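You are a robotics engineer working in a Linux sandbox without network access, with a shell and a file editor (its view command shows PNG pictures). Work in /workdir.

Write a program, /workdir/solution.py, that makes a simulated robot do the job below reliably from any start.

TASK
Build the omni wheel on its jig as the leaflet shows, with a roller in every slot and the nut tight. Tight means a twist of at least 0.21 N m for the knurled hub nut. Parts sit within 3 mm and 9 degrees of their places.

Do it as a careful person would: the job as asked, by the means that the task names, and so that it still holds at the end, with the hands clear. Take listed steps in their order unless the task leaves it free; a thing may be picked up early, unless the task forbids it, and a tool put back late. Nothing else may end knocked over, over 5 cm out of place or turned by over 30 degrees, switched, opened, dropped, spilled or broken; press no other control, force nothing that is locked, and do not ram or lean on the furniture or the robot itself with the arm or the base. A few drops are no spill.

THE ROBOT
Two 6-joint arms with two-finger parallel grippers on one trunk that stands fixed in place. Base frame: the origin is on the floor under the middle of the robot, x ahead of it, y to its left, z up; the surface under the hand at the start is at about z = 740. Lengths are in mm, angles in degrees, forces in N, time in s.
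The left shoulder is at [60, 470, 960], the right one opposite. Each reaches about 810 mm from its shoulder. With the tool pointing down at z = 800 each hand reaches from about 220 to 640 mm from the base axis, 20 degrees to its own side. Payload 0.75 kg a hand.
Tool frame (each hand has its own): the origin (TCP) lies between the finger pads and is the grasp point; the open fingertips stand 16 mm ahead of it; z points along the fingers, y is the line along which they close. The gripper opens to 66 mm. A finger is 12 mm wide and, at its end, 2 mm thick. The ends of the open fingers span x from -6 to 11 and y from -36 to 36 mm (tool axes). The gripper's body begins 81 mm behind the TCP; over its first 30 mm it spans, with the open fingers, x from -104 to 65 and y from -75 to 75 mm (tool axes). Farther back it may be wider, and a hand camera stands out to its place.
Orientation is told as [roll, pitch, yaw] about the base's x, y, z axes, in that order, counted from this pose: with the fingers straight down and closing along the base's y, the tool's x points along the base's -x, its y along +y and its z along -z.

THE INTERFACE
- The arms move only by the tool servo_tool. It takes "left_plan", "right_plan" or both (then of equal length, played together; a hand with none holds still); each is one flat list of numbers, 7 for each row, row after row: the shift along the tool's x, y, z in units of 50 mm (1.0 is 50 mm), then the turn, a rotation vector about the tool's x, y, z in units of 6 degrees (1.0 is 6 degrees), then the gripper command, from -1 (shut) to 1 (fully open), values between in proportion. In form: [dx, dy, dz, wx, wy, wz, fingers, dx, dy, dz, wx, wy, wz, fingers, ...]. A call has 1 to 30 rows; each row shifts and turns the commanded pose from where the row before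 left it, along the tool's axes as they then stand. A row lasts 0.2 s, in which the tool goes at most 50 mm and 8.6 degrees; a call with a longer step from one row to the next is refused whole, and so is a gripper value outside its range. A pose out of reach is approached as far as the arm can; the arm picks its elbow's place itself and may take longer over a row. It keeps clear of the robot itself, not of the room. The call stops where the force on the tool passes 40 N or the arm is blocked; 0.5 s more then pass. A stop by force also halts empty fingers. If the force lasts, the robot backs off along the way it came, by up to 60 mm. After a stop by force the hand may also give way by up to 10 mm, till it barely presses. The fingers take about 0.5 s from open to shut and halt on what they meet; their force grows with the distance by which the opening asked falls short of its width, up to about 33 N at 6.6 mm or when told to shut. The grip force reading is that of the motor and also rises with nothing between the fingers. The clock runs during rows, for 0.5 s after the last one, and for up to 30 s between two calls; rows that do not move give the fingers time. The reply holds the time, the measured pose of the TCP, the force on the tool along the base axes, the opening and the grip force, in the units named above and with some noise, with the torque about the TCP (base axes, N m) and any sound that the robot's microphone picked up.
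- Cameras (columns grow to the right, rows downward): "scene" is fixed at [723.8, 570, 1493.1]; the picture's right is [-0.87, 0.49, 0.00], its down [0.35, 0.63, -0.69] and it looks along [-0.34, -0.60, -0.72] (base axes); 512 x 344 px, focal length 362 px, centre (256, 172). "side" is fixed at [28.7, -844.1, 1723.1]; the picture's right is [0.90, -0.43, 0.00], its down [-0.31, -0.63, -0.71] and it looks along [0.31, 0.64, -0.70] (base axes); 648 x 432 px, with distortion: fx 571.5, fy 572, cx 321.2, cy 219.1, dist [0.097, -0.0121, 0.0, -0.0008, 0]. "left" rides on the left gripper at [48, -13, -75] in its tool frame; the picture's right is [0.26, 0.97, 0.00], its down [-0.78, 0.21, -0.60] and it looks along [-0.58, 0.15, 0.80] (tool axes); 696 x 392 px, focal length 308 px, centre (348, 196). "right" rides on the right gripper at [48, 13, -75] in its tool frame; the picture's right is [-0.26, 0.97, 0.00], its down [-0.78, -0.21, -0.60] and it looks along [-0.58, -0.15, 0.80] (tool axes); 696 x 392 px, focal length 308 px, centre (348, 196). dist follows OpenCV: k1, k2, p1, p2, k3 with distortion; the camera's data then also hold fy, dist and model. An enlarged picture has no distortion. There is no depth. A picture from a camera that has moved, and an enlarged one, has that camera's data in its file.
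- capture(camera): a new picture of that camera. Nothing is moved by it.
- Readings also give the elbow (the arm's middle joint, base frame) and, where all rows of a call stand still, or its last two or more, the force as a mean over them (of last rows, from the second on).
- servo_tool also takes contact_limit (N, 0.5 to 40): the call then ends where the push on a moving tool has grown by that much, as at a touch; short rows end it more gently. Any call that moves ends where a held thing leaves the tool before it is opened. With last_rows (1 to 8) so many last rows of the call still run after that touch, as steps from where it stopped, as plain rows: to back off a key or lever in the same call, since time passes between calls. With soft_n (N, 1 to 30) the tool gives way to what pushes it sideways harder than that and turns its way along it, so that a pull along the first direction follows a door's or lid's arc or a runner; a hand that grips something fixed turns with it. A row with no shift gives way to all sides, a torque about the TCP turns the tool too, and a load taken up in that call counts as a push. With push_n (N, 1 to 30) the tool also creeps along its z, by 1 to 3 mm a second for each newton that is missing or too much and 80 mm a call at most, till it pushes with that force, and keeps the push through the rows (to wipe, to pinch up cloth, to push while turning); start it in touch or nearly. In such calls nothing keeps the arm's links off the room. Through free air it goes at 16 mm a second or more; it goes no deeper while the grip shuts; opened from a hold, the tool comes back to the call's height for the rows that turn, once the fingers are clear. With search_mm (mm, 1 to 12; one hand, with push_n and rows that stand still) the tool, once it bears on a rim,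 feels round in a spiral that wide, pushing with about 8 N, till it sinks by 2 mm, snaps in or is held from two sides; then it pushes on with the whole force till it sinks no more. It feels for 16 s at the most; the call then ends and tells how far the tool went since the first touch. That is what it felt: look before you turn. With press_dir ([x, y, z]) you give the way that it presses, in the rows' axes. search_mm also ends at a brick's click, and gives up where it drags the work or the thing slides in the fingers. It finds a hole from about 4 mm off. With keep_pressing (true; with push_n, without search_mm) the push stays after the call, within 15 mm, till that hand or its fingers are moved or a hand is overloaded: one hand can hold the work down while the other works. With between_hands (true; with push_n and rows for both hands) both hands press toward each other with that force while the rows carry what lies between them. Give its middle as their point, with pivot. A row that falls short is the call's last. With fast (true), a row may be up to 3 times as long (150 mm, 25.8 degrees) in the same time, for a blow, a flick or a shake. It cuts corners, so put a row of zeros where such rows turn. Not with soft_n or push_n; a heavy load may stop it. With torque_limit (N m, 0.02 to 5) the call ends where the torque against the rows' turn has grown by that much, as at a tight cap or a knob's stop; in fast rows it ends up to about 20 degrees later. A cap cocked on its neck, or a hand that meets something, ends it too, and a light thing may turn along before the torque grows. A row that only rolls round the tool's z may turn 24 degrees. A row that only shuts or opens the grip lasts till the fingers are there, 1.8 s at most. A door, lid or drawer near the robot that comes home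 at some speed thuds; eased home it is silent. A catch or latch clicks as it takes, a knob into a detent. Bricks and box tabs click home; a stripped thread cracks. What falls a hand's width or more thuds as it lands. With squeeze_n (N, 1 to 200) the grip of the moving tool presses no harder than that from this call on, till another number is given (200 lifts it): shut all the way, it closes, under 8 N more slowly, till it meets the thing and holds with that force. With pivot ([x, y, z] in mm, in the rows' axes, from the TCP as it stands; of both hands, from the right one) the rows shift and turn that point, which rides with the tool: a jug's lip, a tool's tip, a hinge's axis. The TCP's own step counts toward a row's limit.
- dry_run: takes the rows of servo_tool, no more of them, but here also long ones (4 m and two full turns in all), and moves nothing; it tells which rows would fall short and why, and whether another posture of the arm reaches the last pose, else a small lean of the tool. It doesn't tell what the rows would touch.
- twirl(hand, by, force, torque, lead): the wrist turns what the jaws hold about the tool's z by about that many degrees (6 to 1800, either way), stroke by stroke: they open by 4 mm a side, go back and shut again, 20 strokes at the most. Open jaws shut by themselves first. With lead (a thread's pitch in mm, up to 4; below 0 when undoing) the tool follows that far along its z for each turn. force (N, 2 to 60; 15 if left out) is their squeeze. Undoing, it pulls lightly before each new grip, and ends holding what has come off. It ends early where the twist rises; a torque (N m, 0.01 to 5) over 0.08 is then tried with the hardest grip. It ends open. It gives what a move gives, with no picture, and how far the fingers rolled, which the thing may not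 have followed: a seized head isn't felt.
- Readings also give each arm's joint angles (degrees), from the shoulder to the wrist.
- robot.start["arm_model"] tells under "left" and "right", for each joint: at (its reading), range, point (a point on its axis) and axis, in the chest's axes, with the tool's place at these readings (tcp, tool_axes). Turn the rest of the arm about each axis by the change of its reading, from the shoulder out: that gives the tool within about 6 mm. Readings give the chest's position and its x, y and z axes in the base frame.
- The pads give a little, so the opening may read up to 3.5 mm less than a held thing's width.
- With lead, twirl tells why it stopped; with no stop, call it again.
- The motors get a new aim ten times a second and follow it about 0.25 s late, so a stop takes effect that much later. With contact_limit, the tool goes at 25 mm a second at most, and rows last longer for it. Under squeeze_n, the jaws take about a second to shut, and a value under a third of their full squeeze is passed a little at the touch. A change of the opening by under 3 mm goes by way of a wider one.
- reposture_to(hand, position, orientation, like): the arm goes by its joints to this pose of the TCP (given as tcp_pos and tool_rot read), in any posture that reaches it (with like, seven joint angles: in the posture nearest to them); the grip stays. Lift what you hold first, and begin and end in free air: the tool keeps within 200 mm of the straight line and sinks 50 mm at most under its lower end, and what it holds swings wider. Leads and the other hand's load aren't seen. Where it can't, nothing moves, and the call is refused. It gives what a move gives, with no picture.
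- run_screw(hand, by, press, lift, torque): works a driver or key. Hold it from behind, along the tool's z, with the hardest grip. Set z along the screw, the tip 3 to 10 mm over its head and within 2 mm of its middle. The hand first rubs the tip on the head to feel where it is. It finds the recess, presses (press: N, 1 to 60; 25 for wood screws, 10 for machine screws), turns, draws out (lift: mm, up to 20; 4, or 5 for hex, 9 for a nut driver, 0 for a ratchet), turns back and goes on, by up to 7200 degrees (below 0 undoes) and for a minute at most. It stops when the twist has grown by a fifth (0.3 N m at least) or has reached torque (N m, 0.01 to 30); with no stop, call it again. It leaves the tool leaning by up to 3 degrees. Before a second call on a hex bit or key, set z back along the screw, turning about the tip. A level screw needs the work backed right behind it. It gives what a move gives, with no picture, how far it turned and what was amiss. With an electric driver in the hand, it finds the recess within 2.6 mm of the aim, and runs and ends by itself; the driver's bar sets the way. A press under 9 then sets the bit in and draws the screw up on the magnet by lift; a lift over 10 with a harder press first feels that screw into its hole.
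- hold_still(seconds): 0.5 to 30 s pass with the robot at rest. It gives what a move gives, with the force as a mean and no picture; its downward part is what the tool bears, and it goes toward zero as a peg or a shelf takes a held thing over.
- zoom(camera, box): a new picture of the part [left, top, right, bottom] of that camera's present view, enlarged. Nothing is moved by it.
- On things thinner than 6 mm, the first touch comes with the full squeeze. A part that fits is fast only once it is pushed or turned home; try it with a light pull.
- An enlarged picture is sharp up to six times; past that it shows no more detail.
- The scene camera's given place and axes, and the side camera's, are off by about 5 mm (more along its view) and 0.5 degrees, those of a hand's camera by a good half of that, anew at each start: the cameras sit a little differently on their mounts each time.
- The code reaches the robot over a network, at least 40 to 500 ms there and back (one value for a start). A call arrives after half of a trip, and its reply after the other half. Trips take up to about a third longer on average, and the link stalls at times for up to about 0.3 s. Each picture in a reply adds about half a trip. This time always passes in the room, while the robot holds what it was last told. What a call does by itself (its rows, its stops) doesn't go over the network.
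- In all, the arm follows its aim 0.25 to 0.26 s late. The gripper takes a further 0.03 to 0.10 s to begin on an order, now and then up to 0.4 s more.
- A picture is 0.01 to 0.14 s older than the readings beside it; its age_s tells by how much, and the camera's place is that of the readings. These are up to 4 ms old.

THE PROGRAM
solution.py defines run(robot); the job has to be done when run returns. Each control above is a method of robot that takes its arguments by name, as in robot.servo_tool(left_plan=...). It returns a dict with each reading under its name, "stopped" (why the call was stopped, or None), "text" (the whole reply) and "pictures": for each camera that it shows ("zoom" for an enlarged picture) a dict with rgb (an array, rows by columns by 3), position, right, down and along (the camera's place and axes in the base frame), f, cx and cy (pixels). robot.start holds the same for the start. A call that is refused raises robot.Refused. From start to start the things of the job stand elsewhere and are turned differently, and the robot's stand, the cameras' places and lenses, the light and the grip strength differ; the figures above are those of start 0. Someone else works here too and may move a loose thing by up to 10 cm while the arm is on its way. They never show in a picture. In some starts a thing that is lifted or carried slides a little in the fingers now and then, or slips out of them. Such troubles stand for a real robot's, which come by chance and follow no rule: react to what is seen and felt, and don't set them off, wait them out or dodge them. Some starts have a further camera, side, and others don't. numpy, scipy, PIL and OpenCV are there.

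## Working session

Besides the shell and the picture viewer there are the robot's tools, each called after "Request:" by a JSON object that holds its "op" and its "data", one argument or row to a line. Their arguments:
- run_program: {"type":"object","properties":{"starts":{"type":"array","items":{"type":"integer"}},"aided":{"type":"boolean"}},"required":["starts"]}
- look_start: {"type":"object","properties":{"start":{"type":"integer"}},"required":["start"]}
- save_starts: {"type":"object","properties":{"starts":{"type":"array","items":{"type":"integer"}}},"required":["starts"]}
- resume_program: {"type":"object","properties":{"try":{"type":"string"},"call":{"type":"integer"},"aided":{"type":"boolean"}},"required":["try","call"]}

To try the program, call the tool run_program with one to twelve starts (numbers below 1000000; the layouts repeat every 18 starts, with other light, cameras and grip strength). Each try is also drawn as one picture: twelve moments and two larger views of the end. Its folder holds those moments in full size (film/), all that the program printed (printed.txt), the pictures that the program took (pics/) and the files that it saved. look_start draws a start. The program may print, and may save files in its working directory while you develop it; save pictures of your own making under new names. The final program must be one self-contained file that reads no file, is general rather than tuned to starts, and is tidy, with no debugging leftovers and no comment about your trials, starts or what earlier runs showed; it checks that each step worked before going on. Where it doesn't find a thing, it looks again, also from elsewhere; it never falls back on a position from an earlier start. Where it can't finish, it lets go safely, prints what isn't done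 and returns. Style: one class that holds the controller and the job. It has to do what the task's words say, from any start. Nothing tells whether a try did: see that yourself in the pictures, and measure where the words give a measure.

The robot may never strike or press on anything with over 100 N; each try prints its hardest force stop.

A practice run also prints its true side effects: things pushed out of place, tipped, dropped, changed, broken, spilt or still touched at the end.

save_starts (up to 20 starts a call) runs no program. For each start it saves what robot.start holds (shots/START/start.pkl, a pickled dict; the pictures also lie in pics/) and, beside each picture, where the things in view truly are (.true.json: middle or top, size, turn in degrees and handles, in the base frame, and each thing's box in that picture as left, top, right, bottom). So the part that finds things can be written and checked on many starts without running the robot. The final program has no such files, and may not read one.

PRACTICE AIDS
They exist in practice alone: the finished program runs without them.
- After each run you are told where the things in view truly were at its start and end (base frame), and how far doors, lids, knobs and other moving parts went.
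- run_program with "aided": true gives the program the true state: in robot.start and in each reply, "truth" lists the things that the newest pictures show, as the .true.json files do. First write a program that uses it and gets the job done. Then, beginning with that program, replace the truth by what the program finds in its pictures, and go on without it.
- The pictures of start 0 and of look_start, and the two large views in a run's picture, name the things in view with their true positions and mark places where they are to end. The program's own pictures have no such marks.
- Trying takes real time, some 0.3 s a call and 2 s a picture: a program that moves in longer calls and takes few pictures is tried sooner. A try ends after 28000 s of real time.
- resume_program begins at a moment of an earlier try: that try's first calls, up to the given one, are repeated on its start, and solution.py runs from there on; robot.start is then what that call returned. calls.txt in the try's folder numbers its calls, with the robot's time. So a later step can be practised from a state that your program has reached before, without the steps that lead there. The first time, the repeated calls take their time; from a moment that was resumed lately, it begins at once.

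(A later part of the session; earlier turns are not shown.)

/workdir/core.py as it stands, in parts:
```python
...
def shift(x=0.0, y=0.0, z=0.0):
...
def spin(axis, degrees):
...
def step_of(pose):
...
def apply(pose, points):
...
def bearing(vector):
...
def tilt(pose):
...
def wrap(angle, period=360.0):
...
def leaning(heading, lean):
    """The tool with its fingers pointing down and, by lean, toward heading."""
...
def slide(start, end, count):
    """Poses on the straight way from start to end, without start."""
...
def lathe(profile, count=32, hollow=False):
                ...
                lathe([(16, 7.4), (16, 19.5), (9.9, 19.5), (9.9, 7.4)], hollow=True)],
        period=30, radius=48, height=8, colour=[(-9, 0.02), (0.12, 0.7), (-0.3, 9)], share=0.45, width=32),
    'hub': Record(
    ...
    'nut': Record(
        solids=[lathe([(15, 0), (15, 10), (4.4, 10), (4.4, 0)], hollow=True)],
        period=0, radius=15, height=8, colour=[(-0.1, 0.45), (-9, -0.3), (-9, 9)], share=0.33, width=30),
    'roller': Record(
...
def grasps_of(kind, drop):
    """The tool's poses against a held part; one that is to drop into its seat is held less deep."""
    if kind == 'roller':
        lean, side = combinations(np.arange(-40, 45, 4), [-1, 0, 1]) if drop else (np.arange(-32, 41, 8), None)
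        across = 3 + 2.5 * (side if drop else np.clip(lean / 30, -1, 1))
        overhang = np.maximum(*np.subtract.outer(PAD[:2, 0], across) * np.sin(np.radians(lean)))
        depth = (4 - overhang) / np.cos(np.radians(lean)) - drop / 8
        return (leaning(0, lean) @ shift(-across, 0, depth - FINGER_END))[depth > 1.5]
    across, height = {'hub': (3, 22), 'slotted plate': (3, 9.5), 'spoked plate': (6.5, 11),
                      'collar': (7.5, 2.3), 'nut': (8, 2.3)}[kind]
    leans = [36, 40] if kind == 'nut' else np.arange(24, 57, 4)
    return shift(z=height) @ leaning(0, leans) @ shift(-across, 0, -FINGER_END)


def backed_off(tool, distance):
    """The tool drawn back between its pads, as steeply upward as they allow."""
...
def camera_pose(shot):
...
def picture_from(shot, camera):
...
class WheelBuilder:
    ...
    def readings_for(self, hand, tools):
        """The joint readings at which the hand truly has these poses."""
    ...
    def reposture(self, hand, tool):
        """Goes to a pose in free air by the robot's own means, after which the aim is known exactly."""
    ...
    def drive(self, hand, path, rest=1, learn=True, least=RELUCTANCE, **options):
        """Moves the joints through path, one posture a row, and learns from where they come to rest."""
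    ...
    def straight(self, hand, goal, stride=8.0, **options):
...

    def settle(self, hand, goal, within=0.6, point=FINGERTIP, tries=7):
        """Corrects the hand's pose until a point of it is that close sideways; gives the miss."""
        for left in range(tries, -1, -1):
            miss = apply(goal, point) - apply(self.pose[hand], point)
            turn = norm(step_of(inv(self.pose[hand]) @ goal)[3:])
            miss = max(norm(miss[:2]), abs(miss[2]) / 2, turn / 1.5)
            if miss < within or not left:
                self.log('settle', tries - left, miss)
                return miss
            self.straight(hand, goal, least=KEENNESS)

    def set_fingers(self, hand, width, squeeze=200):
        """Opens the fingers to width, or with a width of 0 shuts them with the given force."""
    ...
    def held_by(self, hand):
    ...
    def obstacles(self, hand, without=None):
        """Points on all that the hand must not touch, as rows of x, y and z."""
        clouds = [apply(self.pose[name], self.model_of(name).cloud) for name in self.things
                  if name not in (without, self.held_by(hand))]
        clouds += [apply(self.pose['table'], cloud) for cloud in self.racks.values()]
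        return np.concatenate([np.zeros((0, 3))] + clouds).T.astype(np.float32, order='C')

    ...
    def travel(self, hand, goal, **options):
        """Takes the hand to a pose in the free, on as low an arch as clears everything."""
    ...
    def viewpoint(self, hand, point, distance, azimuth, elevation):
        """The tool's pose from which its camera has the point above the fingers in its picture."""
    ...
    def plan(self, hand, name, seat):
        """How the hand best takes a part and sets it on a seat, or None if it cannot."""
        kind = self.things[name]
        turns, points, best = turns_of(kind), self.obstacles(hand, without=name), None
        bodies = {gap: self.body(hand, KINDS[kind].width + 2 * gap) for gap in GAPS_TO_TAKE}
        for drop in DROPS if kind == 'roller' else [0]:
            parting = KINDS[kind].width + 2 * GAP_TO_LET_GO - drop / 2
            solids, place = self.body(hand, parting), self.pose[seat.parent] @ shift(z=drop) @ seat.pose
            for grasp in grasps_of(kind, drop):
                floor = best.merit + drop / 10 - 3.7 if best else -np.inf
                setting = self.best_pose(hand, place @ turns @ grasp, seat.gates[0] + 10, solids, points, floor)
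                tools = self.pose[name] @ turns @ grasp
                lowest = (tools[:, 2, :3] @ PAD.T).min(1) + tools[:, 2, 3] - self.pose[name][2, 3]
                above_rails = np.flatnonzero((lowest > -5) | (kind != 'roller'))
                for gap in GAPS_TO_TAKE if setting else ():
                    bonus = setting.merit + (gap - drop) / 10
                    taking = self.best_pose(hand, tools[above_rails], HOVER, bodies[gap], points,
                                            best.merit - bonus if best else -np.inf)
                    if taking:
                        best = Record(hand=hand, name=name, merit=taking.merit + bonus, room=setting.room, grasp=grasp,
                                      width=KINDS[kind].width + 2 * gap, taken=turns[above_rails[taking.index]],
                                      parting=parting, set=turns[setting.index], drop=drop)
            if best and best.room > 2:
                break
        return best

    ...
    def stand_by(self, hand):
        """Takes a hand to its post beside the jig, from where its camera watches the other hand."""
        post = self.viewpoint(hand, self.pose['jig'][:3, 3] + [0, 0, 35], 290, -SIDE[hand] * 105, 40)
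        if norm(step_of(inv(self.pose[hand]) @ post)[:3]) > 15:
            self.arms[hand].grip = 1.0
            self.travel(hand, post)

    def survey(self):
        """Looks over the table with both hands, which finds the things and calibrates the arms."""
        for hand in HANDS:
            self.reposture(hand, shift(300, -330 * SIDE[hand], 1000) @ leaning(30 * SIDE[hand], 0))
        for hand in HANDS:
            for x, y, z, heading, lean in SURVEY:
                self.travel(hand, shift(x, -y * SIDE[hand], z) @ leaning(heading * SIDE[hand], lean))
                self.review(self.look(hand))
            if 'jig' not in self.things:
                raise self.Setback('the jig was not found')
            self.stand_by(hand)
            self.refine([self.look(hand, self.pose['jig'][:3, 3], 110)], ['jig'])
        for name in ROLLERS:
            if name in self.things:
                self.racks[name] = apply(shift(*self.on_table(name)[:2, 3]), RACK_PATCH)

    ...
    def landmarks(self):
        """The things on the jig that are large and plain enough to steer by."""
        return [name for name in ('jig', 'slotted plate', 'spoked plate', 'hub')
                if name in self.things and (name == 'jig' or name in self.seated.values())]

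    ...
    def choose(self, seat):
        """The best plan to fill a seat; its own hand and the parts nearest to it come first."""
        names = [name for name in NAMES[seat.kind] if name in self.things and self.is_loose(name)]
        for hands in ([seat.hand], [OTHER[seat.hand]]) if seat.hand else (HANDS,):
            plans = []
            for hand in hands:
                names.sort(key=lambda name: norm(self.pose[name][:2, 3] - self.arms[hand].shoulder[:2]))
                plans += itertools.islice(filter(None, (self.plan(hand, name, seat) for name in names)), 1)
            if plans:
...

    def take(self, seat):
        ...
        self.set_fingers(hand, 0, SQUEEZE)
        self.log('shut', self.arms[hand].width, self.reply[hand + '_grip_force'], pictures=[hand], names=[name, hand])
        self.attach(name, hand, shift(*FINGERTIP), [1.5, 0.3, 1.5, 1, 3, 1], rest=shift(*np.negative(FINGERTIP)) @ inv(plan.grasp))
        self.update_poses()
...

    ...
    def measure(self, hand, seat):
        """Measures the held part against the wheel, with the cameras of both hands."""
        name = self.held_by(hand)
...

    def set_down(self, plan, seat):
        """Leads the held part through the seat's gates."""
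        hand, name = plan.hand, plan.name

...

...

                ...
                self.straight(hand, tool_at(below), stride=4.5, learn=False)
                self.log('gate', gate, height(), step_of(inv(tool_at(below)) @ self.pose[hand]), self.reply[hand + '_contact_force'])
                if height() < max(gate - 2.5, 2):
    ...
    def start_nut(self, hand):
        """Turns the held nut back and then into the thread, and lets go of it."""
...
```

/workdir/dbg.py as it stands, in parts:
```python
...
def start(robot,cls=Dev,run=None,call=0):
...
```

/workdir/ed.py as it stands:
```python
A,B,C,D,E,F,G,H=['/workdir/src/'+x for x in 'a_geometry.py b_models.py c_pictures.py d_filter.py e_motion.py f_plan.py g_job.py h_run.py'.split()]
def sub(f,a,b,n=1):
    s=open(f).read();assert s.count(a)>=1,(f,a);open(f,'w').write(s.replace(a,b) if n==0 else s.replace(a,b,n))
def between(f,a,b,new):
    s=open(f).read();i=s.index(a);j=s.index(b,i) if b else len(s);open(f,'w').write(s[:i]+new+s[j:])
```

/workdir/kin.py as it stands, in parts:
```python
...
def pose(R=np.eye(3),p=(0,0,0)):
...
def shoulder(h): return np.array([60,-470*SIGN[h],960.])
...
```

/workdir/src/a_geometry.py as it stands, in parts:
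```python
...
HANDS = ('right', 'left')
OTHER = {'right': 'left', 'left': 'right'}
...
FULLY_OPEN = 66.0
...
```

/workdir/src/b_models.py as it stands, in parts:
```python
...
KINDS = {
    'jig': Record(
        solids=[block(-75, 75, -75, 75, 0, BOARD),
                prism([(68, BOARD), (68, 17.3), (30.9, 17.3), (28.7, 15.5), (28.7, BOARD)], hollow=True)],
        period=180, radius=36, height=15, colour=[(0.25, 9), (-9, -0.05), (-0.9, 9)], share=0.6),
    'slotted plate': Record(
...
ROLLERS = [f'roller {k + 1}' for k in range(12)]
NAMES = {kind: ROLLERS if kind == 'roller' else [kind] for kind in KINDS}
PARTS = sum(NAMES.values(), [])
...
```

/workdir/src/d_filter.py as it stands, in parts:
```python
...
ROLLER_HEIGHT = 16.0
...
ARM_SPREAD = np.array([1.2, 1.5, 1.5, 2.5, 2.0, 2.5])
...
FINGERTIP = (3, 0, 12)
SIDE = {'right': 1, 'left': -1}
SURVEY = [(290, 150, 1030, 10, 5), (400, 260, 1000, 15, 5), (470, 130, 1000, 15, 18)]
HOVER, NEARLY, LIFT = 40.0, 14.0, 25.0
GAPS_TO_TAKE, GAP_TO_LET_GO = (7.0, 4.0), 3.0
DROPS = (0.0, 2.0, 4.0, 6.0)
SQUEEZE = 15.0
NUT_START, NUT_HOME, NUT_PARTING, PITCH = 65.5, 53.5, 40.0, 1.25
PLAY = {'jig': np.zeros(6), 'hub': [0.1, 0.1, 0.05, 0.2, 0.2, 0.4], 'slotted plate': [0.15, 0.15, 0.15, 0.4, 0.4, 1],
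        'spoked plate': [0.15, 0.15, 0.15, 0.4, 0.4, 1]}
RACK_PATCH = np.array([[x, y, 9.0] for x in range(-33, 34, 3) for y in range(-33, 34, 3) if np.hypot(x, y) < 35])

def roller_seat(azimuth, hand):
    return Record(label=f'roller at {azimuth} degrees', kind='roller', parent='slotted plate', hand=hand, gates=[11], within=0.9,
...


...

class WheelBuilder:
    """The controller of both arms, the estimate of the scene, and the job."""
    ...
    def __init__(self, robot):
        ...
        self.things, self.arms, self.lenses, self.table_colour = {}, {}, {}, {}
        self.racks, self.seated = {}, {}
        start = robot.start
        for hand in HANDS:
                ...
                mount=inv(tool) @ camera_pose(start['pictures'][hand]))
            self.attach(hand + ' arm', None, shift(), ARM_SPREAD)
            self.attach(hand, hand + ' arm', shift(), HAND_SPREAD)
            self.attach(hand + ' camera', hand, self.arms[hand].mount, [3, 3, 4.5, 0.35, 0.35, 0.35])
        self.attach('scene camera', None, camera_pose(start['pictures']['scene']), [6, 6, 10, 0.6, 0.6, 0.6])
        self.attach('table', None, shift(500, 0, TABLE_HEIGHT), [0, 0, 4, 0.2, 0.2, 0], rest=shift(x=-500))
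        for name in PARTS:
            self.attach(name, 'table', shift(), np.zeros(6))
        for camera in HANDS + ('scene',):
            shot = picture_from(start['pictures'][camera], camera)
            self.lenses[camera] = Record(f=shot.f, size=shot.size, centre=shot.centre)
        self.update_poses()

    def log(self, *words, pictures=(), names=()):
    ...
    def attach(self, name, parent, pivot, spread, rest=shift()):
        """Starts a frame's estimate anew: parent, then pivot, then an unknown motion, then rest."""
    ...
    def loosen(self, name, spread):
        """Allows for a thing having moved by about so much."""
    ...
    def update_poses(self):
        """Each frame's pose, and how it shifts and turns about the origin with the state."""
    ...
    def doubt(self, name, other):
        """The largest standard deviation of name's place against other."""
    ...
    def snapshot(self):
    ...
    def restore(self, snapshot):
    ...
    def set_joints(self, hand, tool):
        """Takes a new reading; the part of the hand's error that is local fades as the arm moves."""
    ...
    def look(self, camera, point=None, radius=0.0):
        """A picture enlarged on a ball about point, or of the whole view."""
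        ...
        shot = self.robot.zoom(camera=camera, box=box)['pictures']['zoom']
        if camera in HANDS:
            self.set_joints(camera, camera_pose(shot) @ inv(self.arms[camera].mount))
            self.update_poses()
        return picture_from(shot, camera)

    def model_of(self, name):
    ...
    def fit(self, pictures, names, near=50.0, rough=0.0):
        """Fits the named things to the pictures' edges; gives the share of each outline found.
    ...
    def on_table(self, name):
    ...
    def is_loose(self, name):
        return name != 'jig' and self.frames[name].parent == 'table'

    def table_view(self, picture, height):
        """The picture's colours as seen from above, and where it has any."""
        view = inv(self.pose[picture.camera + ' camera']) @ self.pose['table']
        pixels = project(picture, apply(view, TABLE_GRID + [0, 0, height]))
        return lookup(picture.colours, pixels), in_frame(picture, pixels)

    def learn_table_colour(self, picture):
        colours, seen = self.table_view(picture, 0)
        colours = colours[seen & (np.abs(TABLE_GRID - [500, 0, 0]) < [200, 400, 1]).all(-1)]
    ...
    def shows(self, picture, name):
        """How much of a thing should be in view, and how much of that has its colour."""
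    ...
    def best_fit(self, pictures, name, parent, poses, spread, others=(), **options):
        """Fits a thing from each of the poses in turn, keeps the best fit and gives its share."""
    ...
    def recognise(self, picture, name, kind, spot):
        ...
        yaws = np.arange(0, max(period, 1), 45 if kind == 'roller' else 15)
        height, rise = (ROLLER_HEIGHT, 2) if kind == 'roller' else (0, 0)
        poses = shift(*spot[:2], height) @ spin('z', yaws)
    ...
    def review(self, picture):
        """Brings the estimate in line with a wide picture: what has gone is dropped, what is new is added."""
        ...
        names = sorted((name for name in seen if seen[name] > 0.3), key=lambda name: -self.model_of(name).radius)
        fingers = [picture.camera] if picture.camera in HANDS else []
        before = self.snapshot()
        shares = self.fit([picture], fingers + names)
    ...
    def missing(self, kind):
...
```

View /workdir/v/a.jpg

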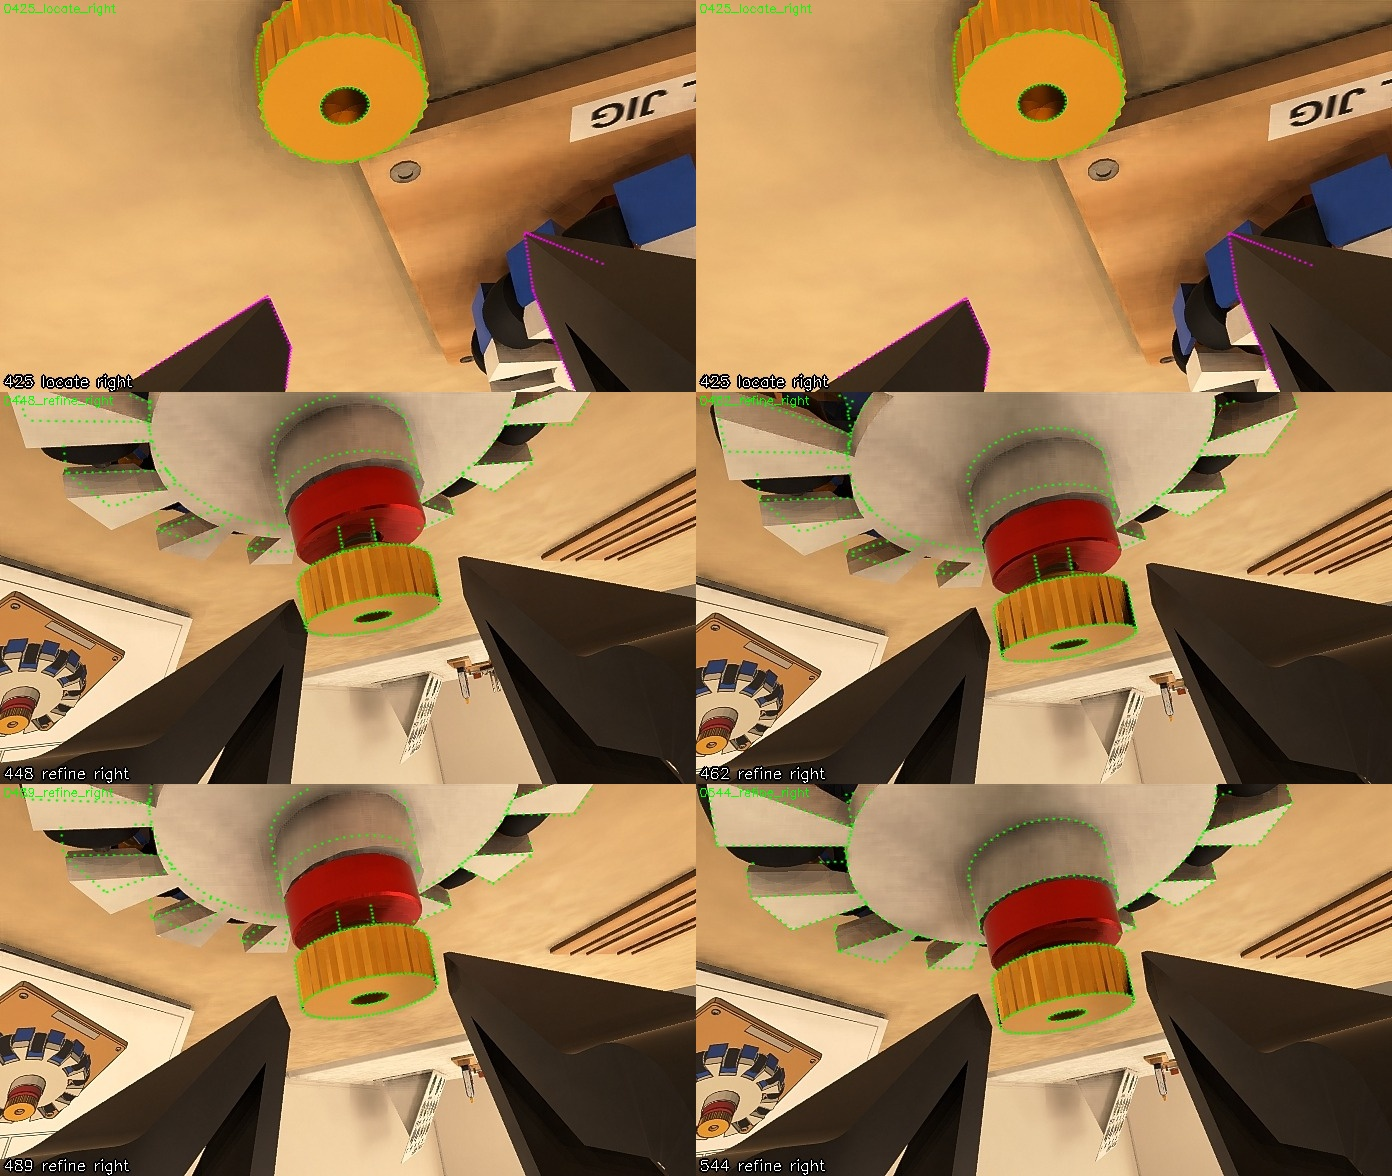

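```bash
cd /workdir && cp -r src old/src_2230 && cat > e2.py <<'E'
from ed import *
# nut with its boss
sub(B,"solids=[lathe([(15, 0), (15, 10), (4.4, 10), (4.4, 0)], hollow=True)],\n        period=0, radius=15, height=8,","solids=[lathe([(15, 4), (15, 14), (4.4, 14), (4.4, 4)], hollow=True)],\n        period=0, radius=15, height=12,")
sub(B,"'nut': (8, 2.3)}","'nut': (5.5, 4.5)}")
sub(B,"leans = [36, 40] if kind == 'nut'","leans = [42, 46] if kind == 'nut'")
sub(B,"share=0.33","share=0.4")
sub(D,"NUT_START, NUT_HOME, NUT_PARTING, PITCH = 65.5, 53.5, 40.0, 1.25","NUT_START, NUT_HOME, NUT_PARTING, PITCH = 61.5, 54.3, 40.0, 1.25")
between(D,"def roller_seat","class WheelBuilder",'''def seat_for(kind, parent, pose, gates, within, hand=None):
    """gates are the heights above the seat at which the part has to pass a rim within so much."""
    return Record(label=kind, kind=kind, parent=parent, pose=pose, gates=gates, within=within, hand=hand)


def slot_at(azimuth, hand):
    slot = seat_for('roller', 'slotted plate', None, [11], 0.9, hand)
    slot.label, slot.azimuth = f'roller at {azimuth} degrees', azimuth
    return slot


SEATS = [
    seat_for('hub', 'jig', shift(z=9), [8.3], 0.6),
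    seat_for('slotted plate', 'hub', shift(z=10), [56.5, 35], 1.0),
    slot_at(0, None),
    *[slot_at(azimuth, 'right') for azimuth in (-30, -60, -90)],
    *[slot_at(azimuth, 'left') for azimuth in (30, 60, 90, 120, 150)],
    *[slot_at(azimuth, 'right') for azimuth in (240, 210)],
    slot_at(180, None),
    seat_for('spoked plate', 'slotted plate', shift(z=16.3), [40.2, 6], 1.0),
    seat_for('collar', 'hub', shift(z=46.2), [20.3], 0.6),
    seat_for('nut', 'hub', shift(z=NUT_START), [5], 0.6),
]


''')
sub(D,"SURVEY = [(290, 150, 1030, 10, 5), (400, 260, 1000, 15, 5), (470, 130, 1000, 15, 18)]","""SURVEY = [(290, 150, 1030, 10, 5), (400, 260, 1000, 15, 5), (470, 130, 1000, 15, 18)]
SEARCH = [(440, 110, 930, 50, 10), (520, 300, 950, 35, 5), (330, 400, 960, -10, 0), (270, 220, 950, 30, -15)]""")
sub(D,"        self.racks, self.seated = {}, {}\n","        self.racks, self.homes, self.seated, self.tight = {}, {}, {}, False\n")
sub(D,"""        self.attach('scene camera', None, camera_pose(start['pictures']['scene']), [6, 6, 10, 0.6, 0.6, 0.6])\n""","")
sub(D,"""        for camera in HANDS + ('scene',):
            shot = picture_from(start['pictures'][camera], camera)
            self.lenses[camera] = Record(f=shot.f, size=shot.size, centre=shot.centre)
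""","")
sub(D,"""            self.attach(hand + ' arm', None, shift(), ARM_SPREAD)""","""            shot = picture_from(start['pictures'][hand], hand)
            self.lenses[hand] = Record(f=shot.f, size=shot.size, centre=shot.centre)
            self.attach(hand + ' arm', None, shift(), ARM_SPREAD)""")
sub(D,"""        if camera in HANDS:
            self.set_joints(camera, camera_pose(shot) @ inv(self.arms[camera].mount))
            self.update_poses()
""","""        self.set_joints(camera, camera_pose(shot) @ inv(self.arms[camera].mount))
        self.update_poses()
""")
sub(D,"        fingers = [picture.camera] if picture.camera in HANDS else []\n","        fingers = [picture.camera]\n")
sub(D,"""        return name != 'jig' and self.frames[name].parent == 'table'
""","""        return name != 'jig' and self.frames[name].parent == 'table'

    def is_astray(self, name):
        \"\"\"Whether a part lies on the wheel but not in its place.\"\"\"
        return self.frames[name].parent in PARTS + ['jig'] and name not in self.seated.values()

    def forget(self, name):
        del self.things[name]
        self.update_poses()
""")
sub(D,"height, rise = (ROLLER_HEIGHT, 2) if","height, rise = (ROLLER_HEIGHT - 1, 3) if")
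sub(F,"""        clouds += [apply(self.pose['table'], cloud) for cloud in self.racks.values()]
""","""        for patch in self.racks.values():
            place = self.on_table(without)[:3, 3] if without else np.full(3, np.inf)
            if place[2] > ROLLER_HEIGHT - 3 or norm((place - patch.mean(0))[:2]) > 35:
                clouds.append(apply(self.pose['table'], patch))
""")
sub(F,"for drop in DROPS if kind == 'roller' else [0]:","for drop in DROPS if seat.parent == 'slotted plate' and kind == 'roller' else [0]:")
sub(F,"(lowest > -5) | (kind != 'roller'))","(lowest > -5) | (kind != 'roller') | self.is_astray(name))")
sub(E,"""    def settle(self, hand, goal, within=0.6, point=FINGERTIP, tries=7):""","""    def settle(self, hand, goal, within=0.6, point=FINGERTIP, tries=7, upright=2.0):""")
sub(E,"miss = max(norm(miss[:2]), abs(miss[2]) / 2, turn / 1.5)","miss = max(norm(miss[:2]), abs(miss[2]) / upright, turn / 1.5)")
E
python3 e2.py
cat > src/g_job.py <<'E'

    # --------------------------------------------------------------------------------- finding the parts

    def stand_by(self, hand):
        """Takes a hand to its post beside the jig, from where its camera watches the other hand."""
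        post = self.viewpoint(hand, self.pose['jig'][:3, 3] + [0, 0, 35], 290, -SIDE[hand] * 105, 40)
        if norm(step_of(inv(self.pose[hand]) @ post)[:3]) > 15:
            self.arms[hand].grip = 1.0
            self.travel(hand, post)

    def look_over(self, hand, view):
        x, y, z, heading, lean = view
        self.travel(hand, shift(x, -y * SIDE[hand], z) @ leaning(heading * SIDE[hand], lean))
        self.review(self.look(hand))
        for name in self.things:
            if self.is_loose(name):
                self.remember_place(name)

    def remember_place(self, name):
        place = self.on_table(name)
        self.homes.setdefault(name, place)
        if name in ROLLERS and place[2, 3] > ROLLER_HEIGHT - 3 and norm(place[:2, 3] - self.homes[name][:2, 3]) < 15:
            self.racks[name] = apply(shift(*place[:2, 3]), RACK_PATCH)

    def survey(self):
        """Looks over the table with both hands, which finds the things and calibrates the arms."""
        for hand in HANDS:
            self.reposture(hand, shift(300, -330 * SIDE[hand], 1000) @ leaning(30 * SIDE[hand], 0))
        for hand in HANDS:
            for view in SURVEY:
                self.look_over(hand, view)
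            for view in SEARCH:
                if 'jig' not in self.things:
                    self.look_over(hand, view)
            if 'jig' not in self.things:
                raise self.Setback('the jig was not found')
            self.stand_by(hand)
            self.refine([self.look(hand, self.pose['jig'][:3, 3], 110)], ['jig'])
        self.search(KINDS)

    def search(self, kinds, hands=HANDS):
        """Looks from one place after another until no part of these kinds is missing."""
        for views in (SURVEY[1:] + SURVEY[:1], SEARCH):
            for hand in hands:
                for view in views:
                    if not any(self.missing(kind) for kind in kinds):
                        return
                    self.stand_by(OTHER[hand])
                    self.look_over(hand, view)

    def refine(self, pictures, names, rough=0.0):
        shares = self.fit(pictures, names, rough=rough)
        self.log('refine', shares, pictures=pictures, names=names)
        return shares

    def landmarks(self):
        """The things on the jig that are large and plain enough to steer by."""
        return [name for name in ('jig', 'slotted plate', 'spoked plate', 'hub')
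                if name in self.things and (name == 'jig' or name in self.seated.values())]

    def allow_for_play(self):
        for name in self.landmarks():
            self.loosen(name, PLAY[name])

    def watch(self, hand, point, radius):
        return [self.look(camera, point, radius) for camera in (hand, OTHER[hand])]

    def locate(self, hand, name, anew):
        """Takes a close look at a part that is to be picked up; anew allows for its having moved."""
        kind, before = self.things[name], self.snapshot()
        model, period = self.models[kind], KINDS[kind].period
        picture = self.look(hand, apply(self.pose[name], model.middle), model.radius + 20)
        if anew and self.is_loose(name):
            yaws = {'slotted plate': [0, 30], 'roller': [0, 45, 90, 135]}.get(kind, [0])
            spread = [30, 30, 2, 0, 2, 15] if kind == 'roller' else [30, 30, 0, 0, 0, period / 6]
            poses = self.on_table(name) @ spin('z', yaws)
            share = self.best_fit([picture], name, 'table', poses, spread, near=3, rough=2.5)
        else:
            self.loosen(name, [0.3, 0.3, 0.1, 0, 0, 0.3])
            share = self.fit([picture], [name] + self.landmarks() * self.is_astray(name), near=3, rough=1.0)[name]
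        seen, coloured = self.shows(picture, name)
        self.log('locate', name, share, seen, coloured, self.on_table(name)[:3, 3], pictures=[picture], names=[name, hand])
        if share < KINDS[kind].share * (1 if anew else 0.7) or coloured < 0.3:
            self.restore(before)
            self.forget(name)
            raise self.Setback(f'the {kind} is no longer where it was')

    # --------------------------------------------------------------------------------- mounting a part

    def choose(self, seat, names):
        """The best plan to fill a seat; its own hand and the parts nearest to it come first."""
        for hands in ([seat.hand], [OTHER[seat.hand]]) if seat.hand else (HANDS,):
            plans = []
            for hand in hands:
                names.sort(key=lambda name: norm(self.pose[name][:2, 3] - self.arms[hand].shoulder[:2]))
                plans += itertools.islice(filter(None, (self.plan(hand, name, seat) for name in names)), 1)
            if plans:
                return max(plans, key=lambda plan: plan.merit)
        raise self.Setback(f'no {seat.kind} is to be had')

    def take(self, seat, names):
        """Picks up one of the named parts for the seat and gives the plan by which it is held."""
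        plan = self.choose(seat, names)
        hand, name = plan.hand, plan.name

        def tool():
            return self.pose[name] @ plan.taken @ plan.grasp

        self.stand_by(OTHER[hand])
        for _ in range(4):
            planned = tool()
            self.log('plan', hand, name, plan.merit, plan.room, plan.drop, plan.width, self.readings_for(hand, planned))
            self.arms[hand].grip = 2 * plan.width / FULLY_OPEN - 1
            self.travel(hand, shift(z=HOVER - NEARLY) @ backed_off(planned, NEARLY))
            self.locate(hand, name, anew=True)
            moved = step_of(inv(planned) @ tool())
            if norm(moved[:3]) < 5 and norm(moved[3:]) < 8:
                break
            plan = self.plan(hand, name, seat)
            if plan is None:
                raise self.Setback(f'the {seat.kind} cannot be reached')
        self.straight(hand, backed_off(tool(), NEARLY))
        self.locate(hand, name, anew=False)
        self.settle(hand, backed_off(tool(), NEARLY), within=1.0, upright=3)
        self.straight(hand, backed_off(tool(), 0.5), stride=5)
        self.settle(hand, tool(), within=0.8, tries=3)
        self.log('grasp', step_of(inv(tool()) @ self.pose[hand]))
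        self.set_fingers(hand, 0, SQUEEZE)
        self.log('shut', self.arms[hand].width, self.reply[hand + '_grip_force'])
        if not self.holds(hand, name, 1.3):
            raise self.Setback(f'the fingers did not take the {seat.kind} cleanly')
        lift = self.way_out(name)
        self.attach(name, hand, shift(*FINGERTIP), [1.5, 0.3, 1.5, 1, 3, 1],
                    rest=shift(*np.negative(FINGERTIP)) @ inv(plan.grasp))
        self.update_poses()
        self.straight(hand, shift(z=lift) @ self.pose[hand], learn=False)
        return plan

    def holds(self, hand, name, tolerance):
        return abs(self.arms[hand].width + PAD_GIVE - KINDS[self.things[name]].width) < tolerance

    def way_out(self, name):
        """How far a part has to be lifted to be free, also of the stud."""
        x, y, z = (inv(self.pose['jig']) @ self.pose[name])[:3, 3]
        return max(LIFT, STUD_TOP + 10 - z) if np.hypot(x, y) < 10 and name != 'hub' else LIFT

    def measure(self, hand, seat):
        """Measures the held part against the wheel, with the cameras of both hands."""
        name = self.held_by(hand)
        if not self.holds(hand, name, 3.5):
            raise self.Setback(f'the {seat.kind} is no longer in the fingers')
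        self.attach(name, hand, shift(*FINGERTIP), [2.5, 0.5, 2.5, 1.5, 5, 1.5],
                    rest=shift(*np.negative(FINGERTIP)) @ inv(self.pose[hand]) @ self.pose[name])
        self.allow_for_play()
        model = self.model_of(name)
        ends = apply(self.pose[name], model.middle), (self.pose[seat.parent] @ seat.pose)[:3, 3]
        pictures = self.watch(hand, np.mean(ends, 0), max(model.radius, 30) + norm(ends[0] - ends[1]) / 2)
        shares = self.refine(pictures, self.landmarks() + [name], rough=1.5)
        self.log('in hand', self.state[self.frames[name].at], self.doubt(name, seat.parent))
        return shares[name]

    def set_down(self, plan, seat):
        """Leads the held part through the seat's gates."""
        hand, name = plan.hand, plan.name

        def tool_at(height):
            part = self.pose[seat.parent] @ shift(z=height) @ seat.pose @ plan.set
            return part @ inv(self.pose[name]) @ self.pose[hand]

        def height():
            return (inv(self.pose[seat.parent]) @ self.pose[name])[2, 3] - seat.pose[2, 3]

        self.travel(hand, tool_at(seat.gates[0] + 10))
        self.measure(hand, seat)
        for gate in seat.gates:
            for attempt in range(5):
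                origin = (inv(self.pose[hand]) @ self.pose[name])[:3, 3]
                self.straight(hand, tool_at(gate + 3))
                self.settle(hand, tool_at(gate + 3), seat.within, origin, upright=2.5 / seat.within)
                below = max(gate - 6, plan.drop)
                self.straight(hand, tool_at(below), stride=4.5, learn=False)
                self.log('gate', gate, height(), step_of(inv(tool_at(below)) @ self.pose[hand]), self.reply[hand + '_contact_force'])
                if height() < max(gate - 2.5, 2):
                    break
                self.straight(hand, tool_at(gate + 5), learn=False)
                self.measure(hand, seat)
            else:
                raise self.Setback(f'the {seat.kind} does not go in')
        if height() > plan.drop + 1.5:
            self.straight(hand, tool_at(plan.drop), stride=5, learn=False)
        if height() > plan.drop + 1.5:
            self.straight(hand, tool_at(plan.drop - min(height() - plan.drop, 4)), stride=5, learn=False)
        self.log('down', height(), step_of(inv(tool_at(plan.drop)) @ self.pose[hand]))

    def let_go(self, plan, seat):
        self.set_fingers(plan.hand, plan.parting)
        self.attach(plan.name, seat.parent, seat.pose @ plan.set, [1, 1, 2, 2, 2, 3])
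        self.withdraw(plan.hand, seat.gates[0] + 8)

    def withdraw(self, hand, lift):
        """Draws open fingers off a part and up."""
        clear = backed_off(self.pose[hand], 12)
        path = np.r_[slide(self.pose[hand], clear, 3), slide(clear, shift(z=lift) @ clear, 2 + int(lift / 10))]
        self.drive(hand, self.readings_for(hand, path), learn=False)

    def sits(self, pictures, seat, name):
        """Whether the pictures show a part in its place; one that they do not show at all is forgotten."""
        about, place = KINDS[seat.kind], inv(self.pose[seat.parent]) @ self.pose[name]
        others = [other for other in self.landmarks() if other != name]
        share = self.best_fit(pictures, name, seat.parent, [place], [1, 1, 2, 2, 2, 3], others, rough=1.5)
        if share < about.share:
            poses = [place @ shift(z=z) @ spin(axis, angle) for z, size in ((0, 0), (4, 6), (8, 20))
                     for axis in 'xy' for angle in {size, -size}]
            share = self.best_fit(pictures, name, seat.parent, poses[1:], [3, 3, 3, 8, 8, 8], near=4, rough=2.5)
        off = inv(self.pose[seat.parent] @ seat.pose) @ self.pose[name]
        if seat.kind == 'roller':
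            askew = np.degrees(np.arccos(min(abs(off[0, 0]), 1))) / 8
        else:
            askew = max(tilt(off) / 2.5, abs(wrap(bearing(off[:2, 0]), about.period)) / 8 if about.period else 0)
        self.log('sits', name, share, off[:3, 3], askew, pictures=pictures, names=others + [name])
        if share < about.share:
            self.forget(name)
        return name in self.things and norm(off[:3, 3]) < 2 and askew < 1

    def mount(self, seat):
        if seat.kind == 'roller':
            azimuth = 30 * round((seat.azimuth - bearing(self.pose[seat.parent][:2, 0])) / 30)
            seat.pose = spin('z', azimuth) @ shift(52.3, 0, 12) @ spin('z', 90)
        plan = self.take(seat, [name for name in NAMES[seat.kind] if name in self.things and self.is_loose(name)])
        hand, name = plan.hand, plan.name
        self.set_down(plan, seat)
        if seat.kind == 'nut':
            return self.start_nut(hand)
        self.let_go(plan, seat)
        self.allow_for_play()
        model = self.model_of(name)
        if not self.sits(self.watch(hand, apply(self.pose[name], model.middle), model.radius + 20), seat, name):
            raise self.Setback(f'the {seat.label} does not sit in its place')
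        self.seated[seat.label] = name
E
grep -n "shut\|^.* plan " runs/01[5-69]*/log.txt | grep -v "shut[0-9]" | awk '/plan/{k=$4} /shut/{print k,$3}' | sort | uniq -c | awk '{printf "%s:%s x%s, ",$2,$3,$1}'; grep -h "seated" runs/016_start[09]/log.txt | cut -c1-80 | head -30;  grep -h -B1 "seated" runs/016_start[09]/log.txt | grep refine | sed 's/.* \([a-z]* *[a-z0-9]*:[0-9.]*\)}/\1/' | tr '\n' ' '
```

```text
collar:28.90 x1, collar:29.10 x1, hub:15.10 x1, hub:15.20 x2, hub:15.30 x3, nut: x1, nut:28.70 x1, nut:28.90 x1, roller:18.40 x2, roller:18.50 x3, roller:18.60 x5, roller:18.70 x6, roller:18.80 x3, roller:18.90 x2, roller:19.00 x1, roller:20.70 x1, slotted:28.50 x1, slotted:28.80 x3, slotted:29.00 x1, spoked:31.50 x1, 48 seated hub [-0.22 0.07 0.15 -0.25 -0.59 0.17]
73 seated slotted plate [0.65 0.25 -0.14 -0.09 0.10 -0.28]
95 seated roller 4 [-0.45 -0.56 -0.08 0.48 0.10 0.72]
129 seated roller 2 [0.15 -0.24 -0.13 -0.36 -0.11 -0.46]
155 seated roller 5 [0.04 -0.49 -0.13 0.80 -0.05 -0.12]
172 seated roller 6 [0.16 -0.26 -0.17 -0.47 0.41 1.25]
206 seated roller 12 [-0.46 0.41 -0.27 0.63 -0.25 -0.30]
231 seated roller 8 [0.59 0.32 -0.15 -0.44 0.13 -0.73]
254 seated roller 9 [0.24 -0.66 -0.13 0.66 0.37 0.17]
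283 seated roller 10 [-0.13 -0.58 -0.01 0.43 -0.01 -0.07]
316 seated roller 7 [0.31 0.44 -0.05 0.39 0.35 -0.68]
343 seated roller 1 [0.16 0.15 -0.18 0.20 0.22 -0.77]
364 seated roller 3 [-0.21 -0.48 -0.04 -0.25 0.10 -0.18]
384 seated roller 11 [0.12 0.31 -0.39 -0.94 0.46 0.81]
406 seated spoked plate [0.40 0.13 0.79 -0.03 -0.21 0.12]
423 seated collar [0.16 0.22 1.16 0.00 0.31 -0.23]
56 seated hub [0.41 0.18 0.24 -0.31 -0.65 -0.03]
80 seated slotted plate [-0.35 0.03 -0.24 -0.23 0.08 -0.61]
101 seated roller 4 [-0.22 -0.31 -0.06 -0.08 -0.58 -0.20]
137 seated roller 3 [0.19 0.05 -0.13 -0.01 -0.18 0.19]
171 seated roller 7 [-0.33 -0.32 -0.19 0.50 0.02 1.14]
192 seated roller 1 [0.38 -0.44 -0.34 0.55 0.19 -0.07]
218 seated roller 12 [0.12 0.24 -0.13 -0.03 -0.11 -0.57]
247 seated roller 10 [0.25 -0.72 -0.37 0.13 0.04 0.27]
hub:0.81 plate:0.83 4:0.69 2:0.77 5:0.67 6:0.70 12:0.70 8:0.63 9:0.72 10:0.70 7:0.66 1:0.66 3:0.68 11:0.67 plate:0.80 collar:0.86 hub:0.78 plate:0.82 4:0.69 3:0.75 7:0.65 1:0.72 12:0.73 10:0.70 
```

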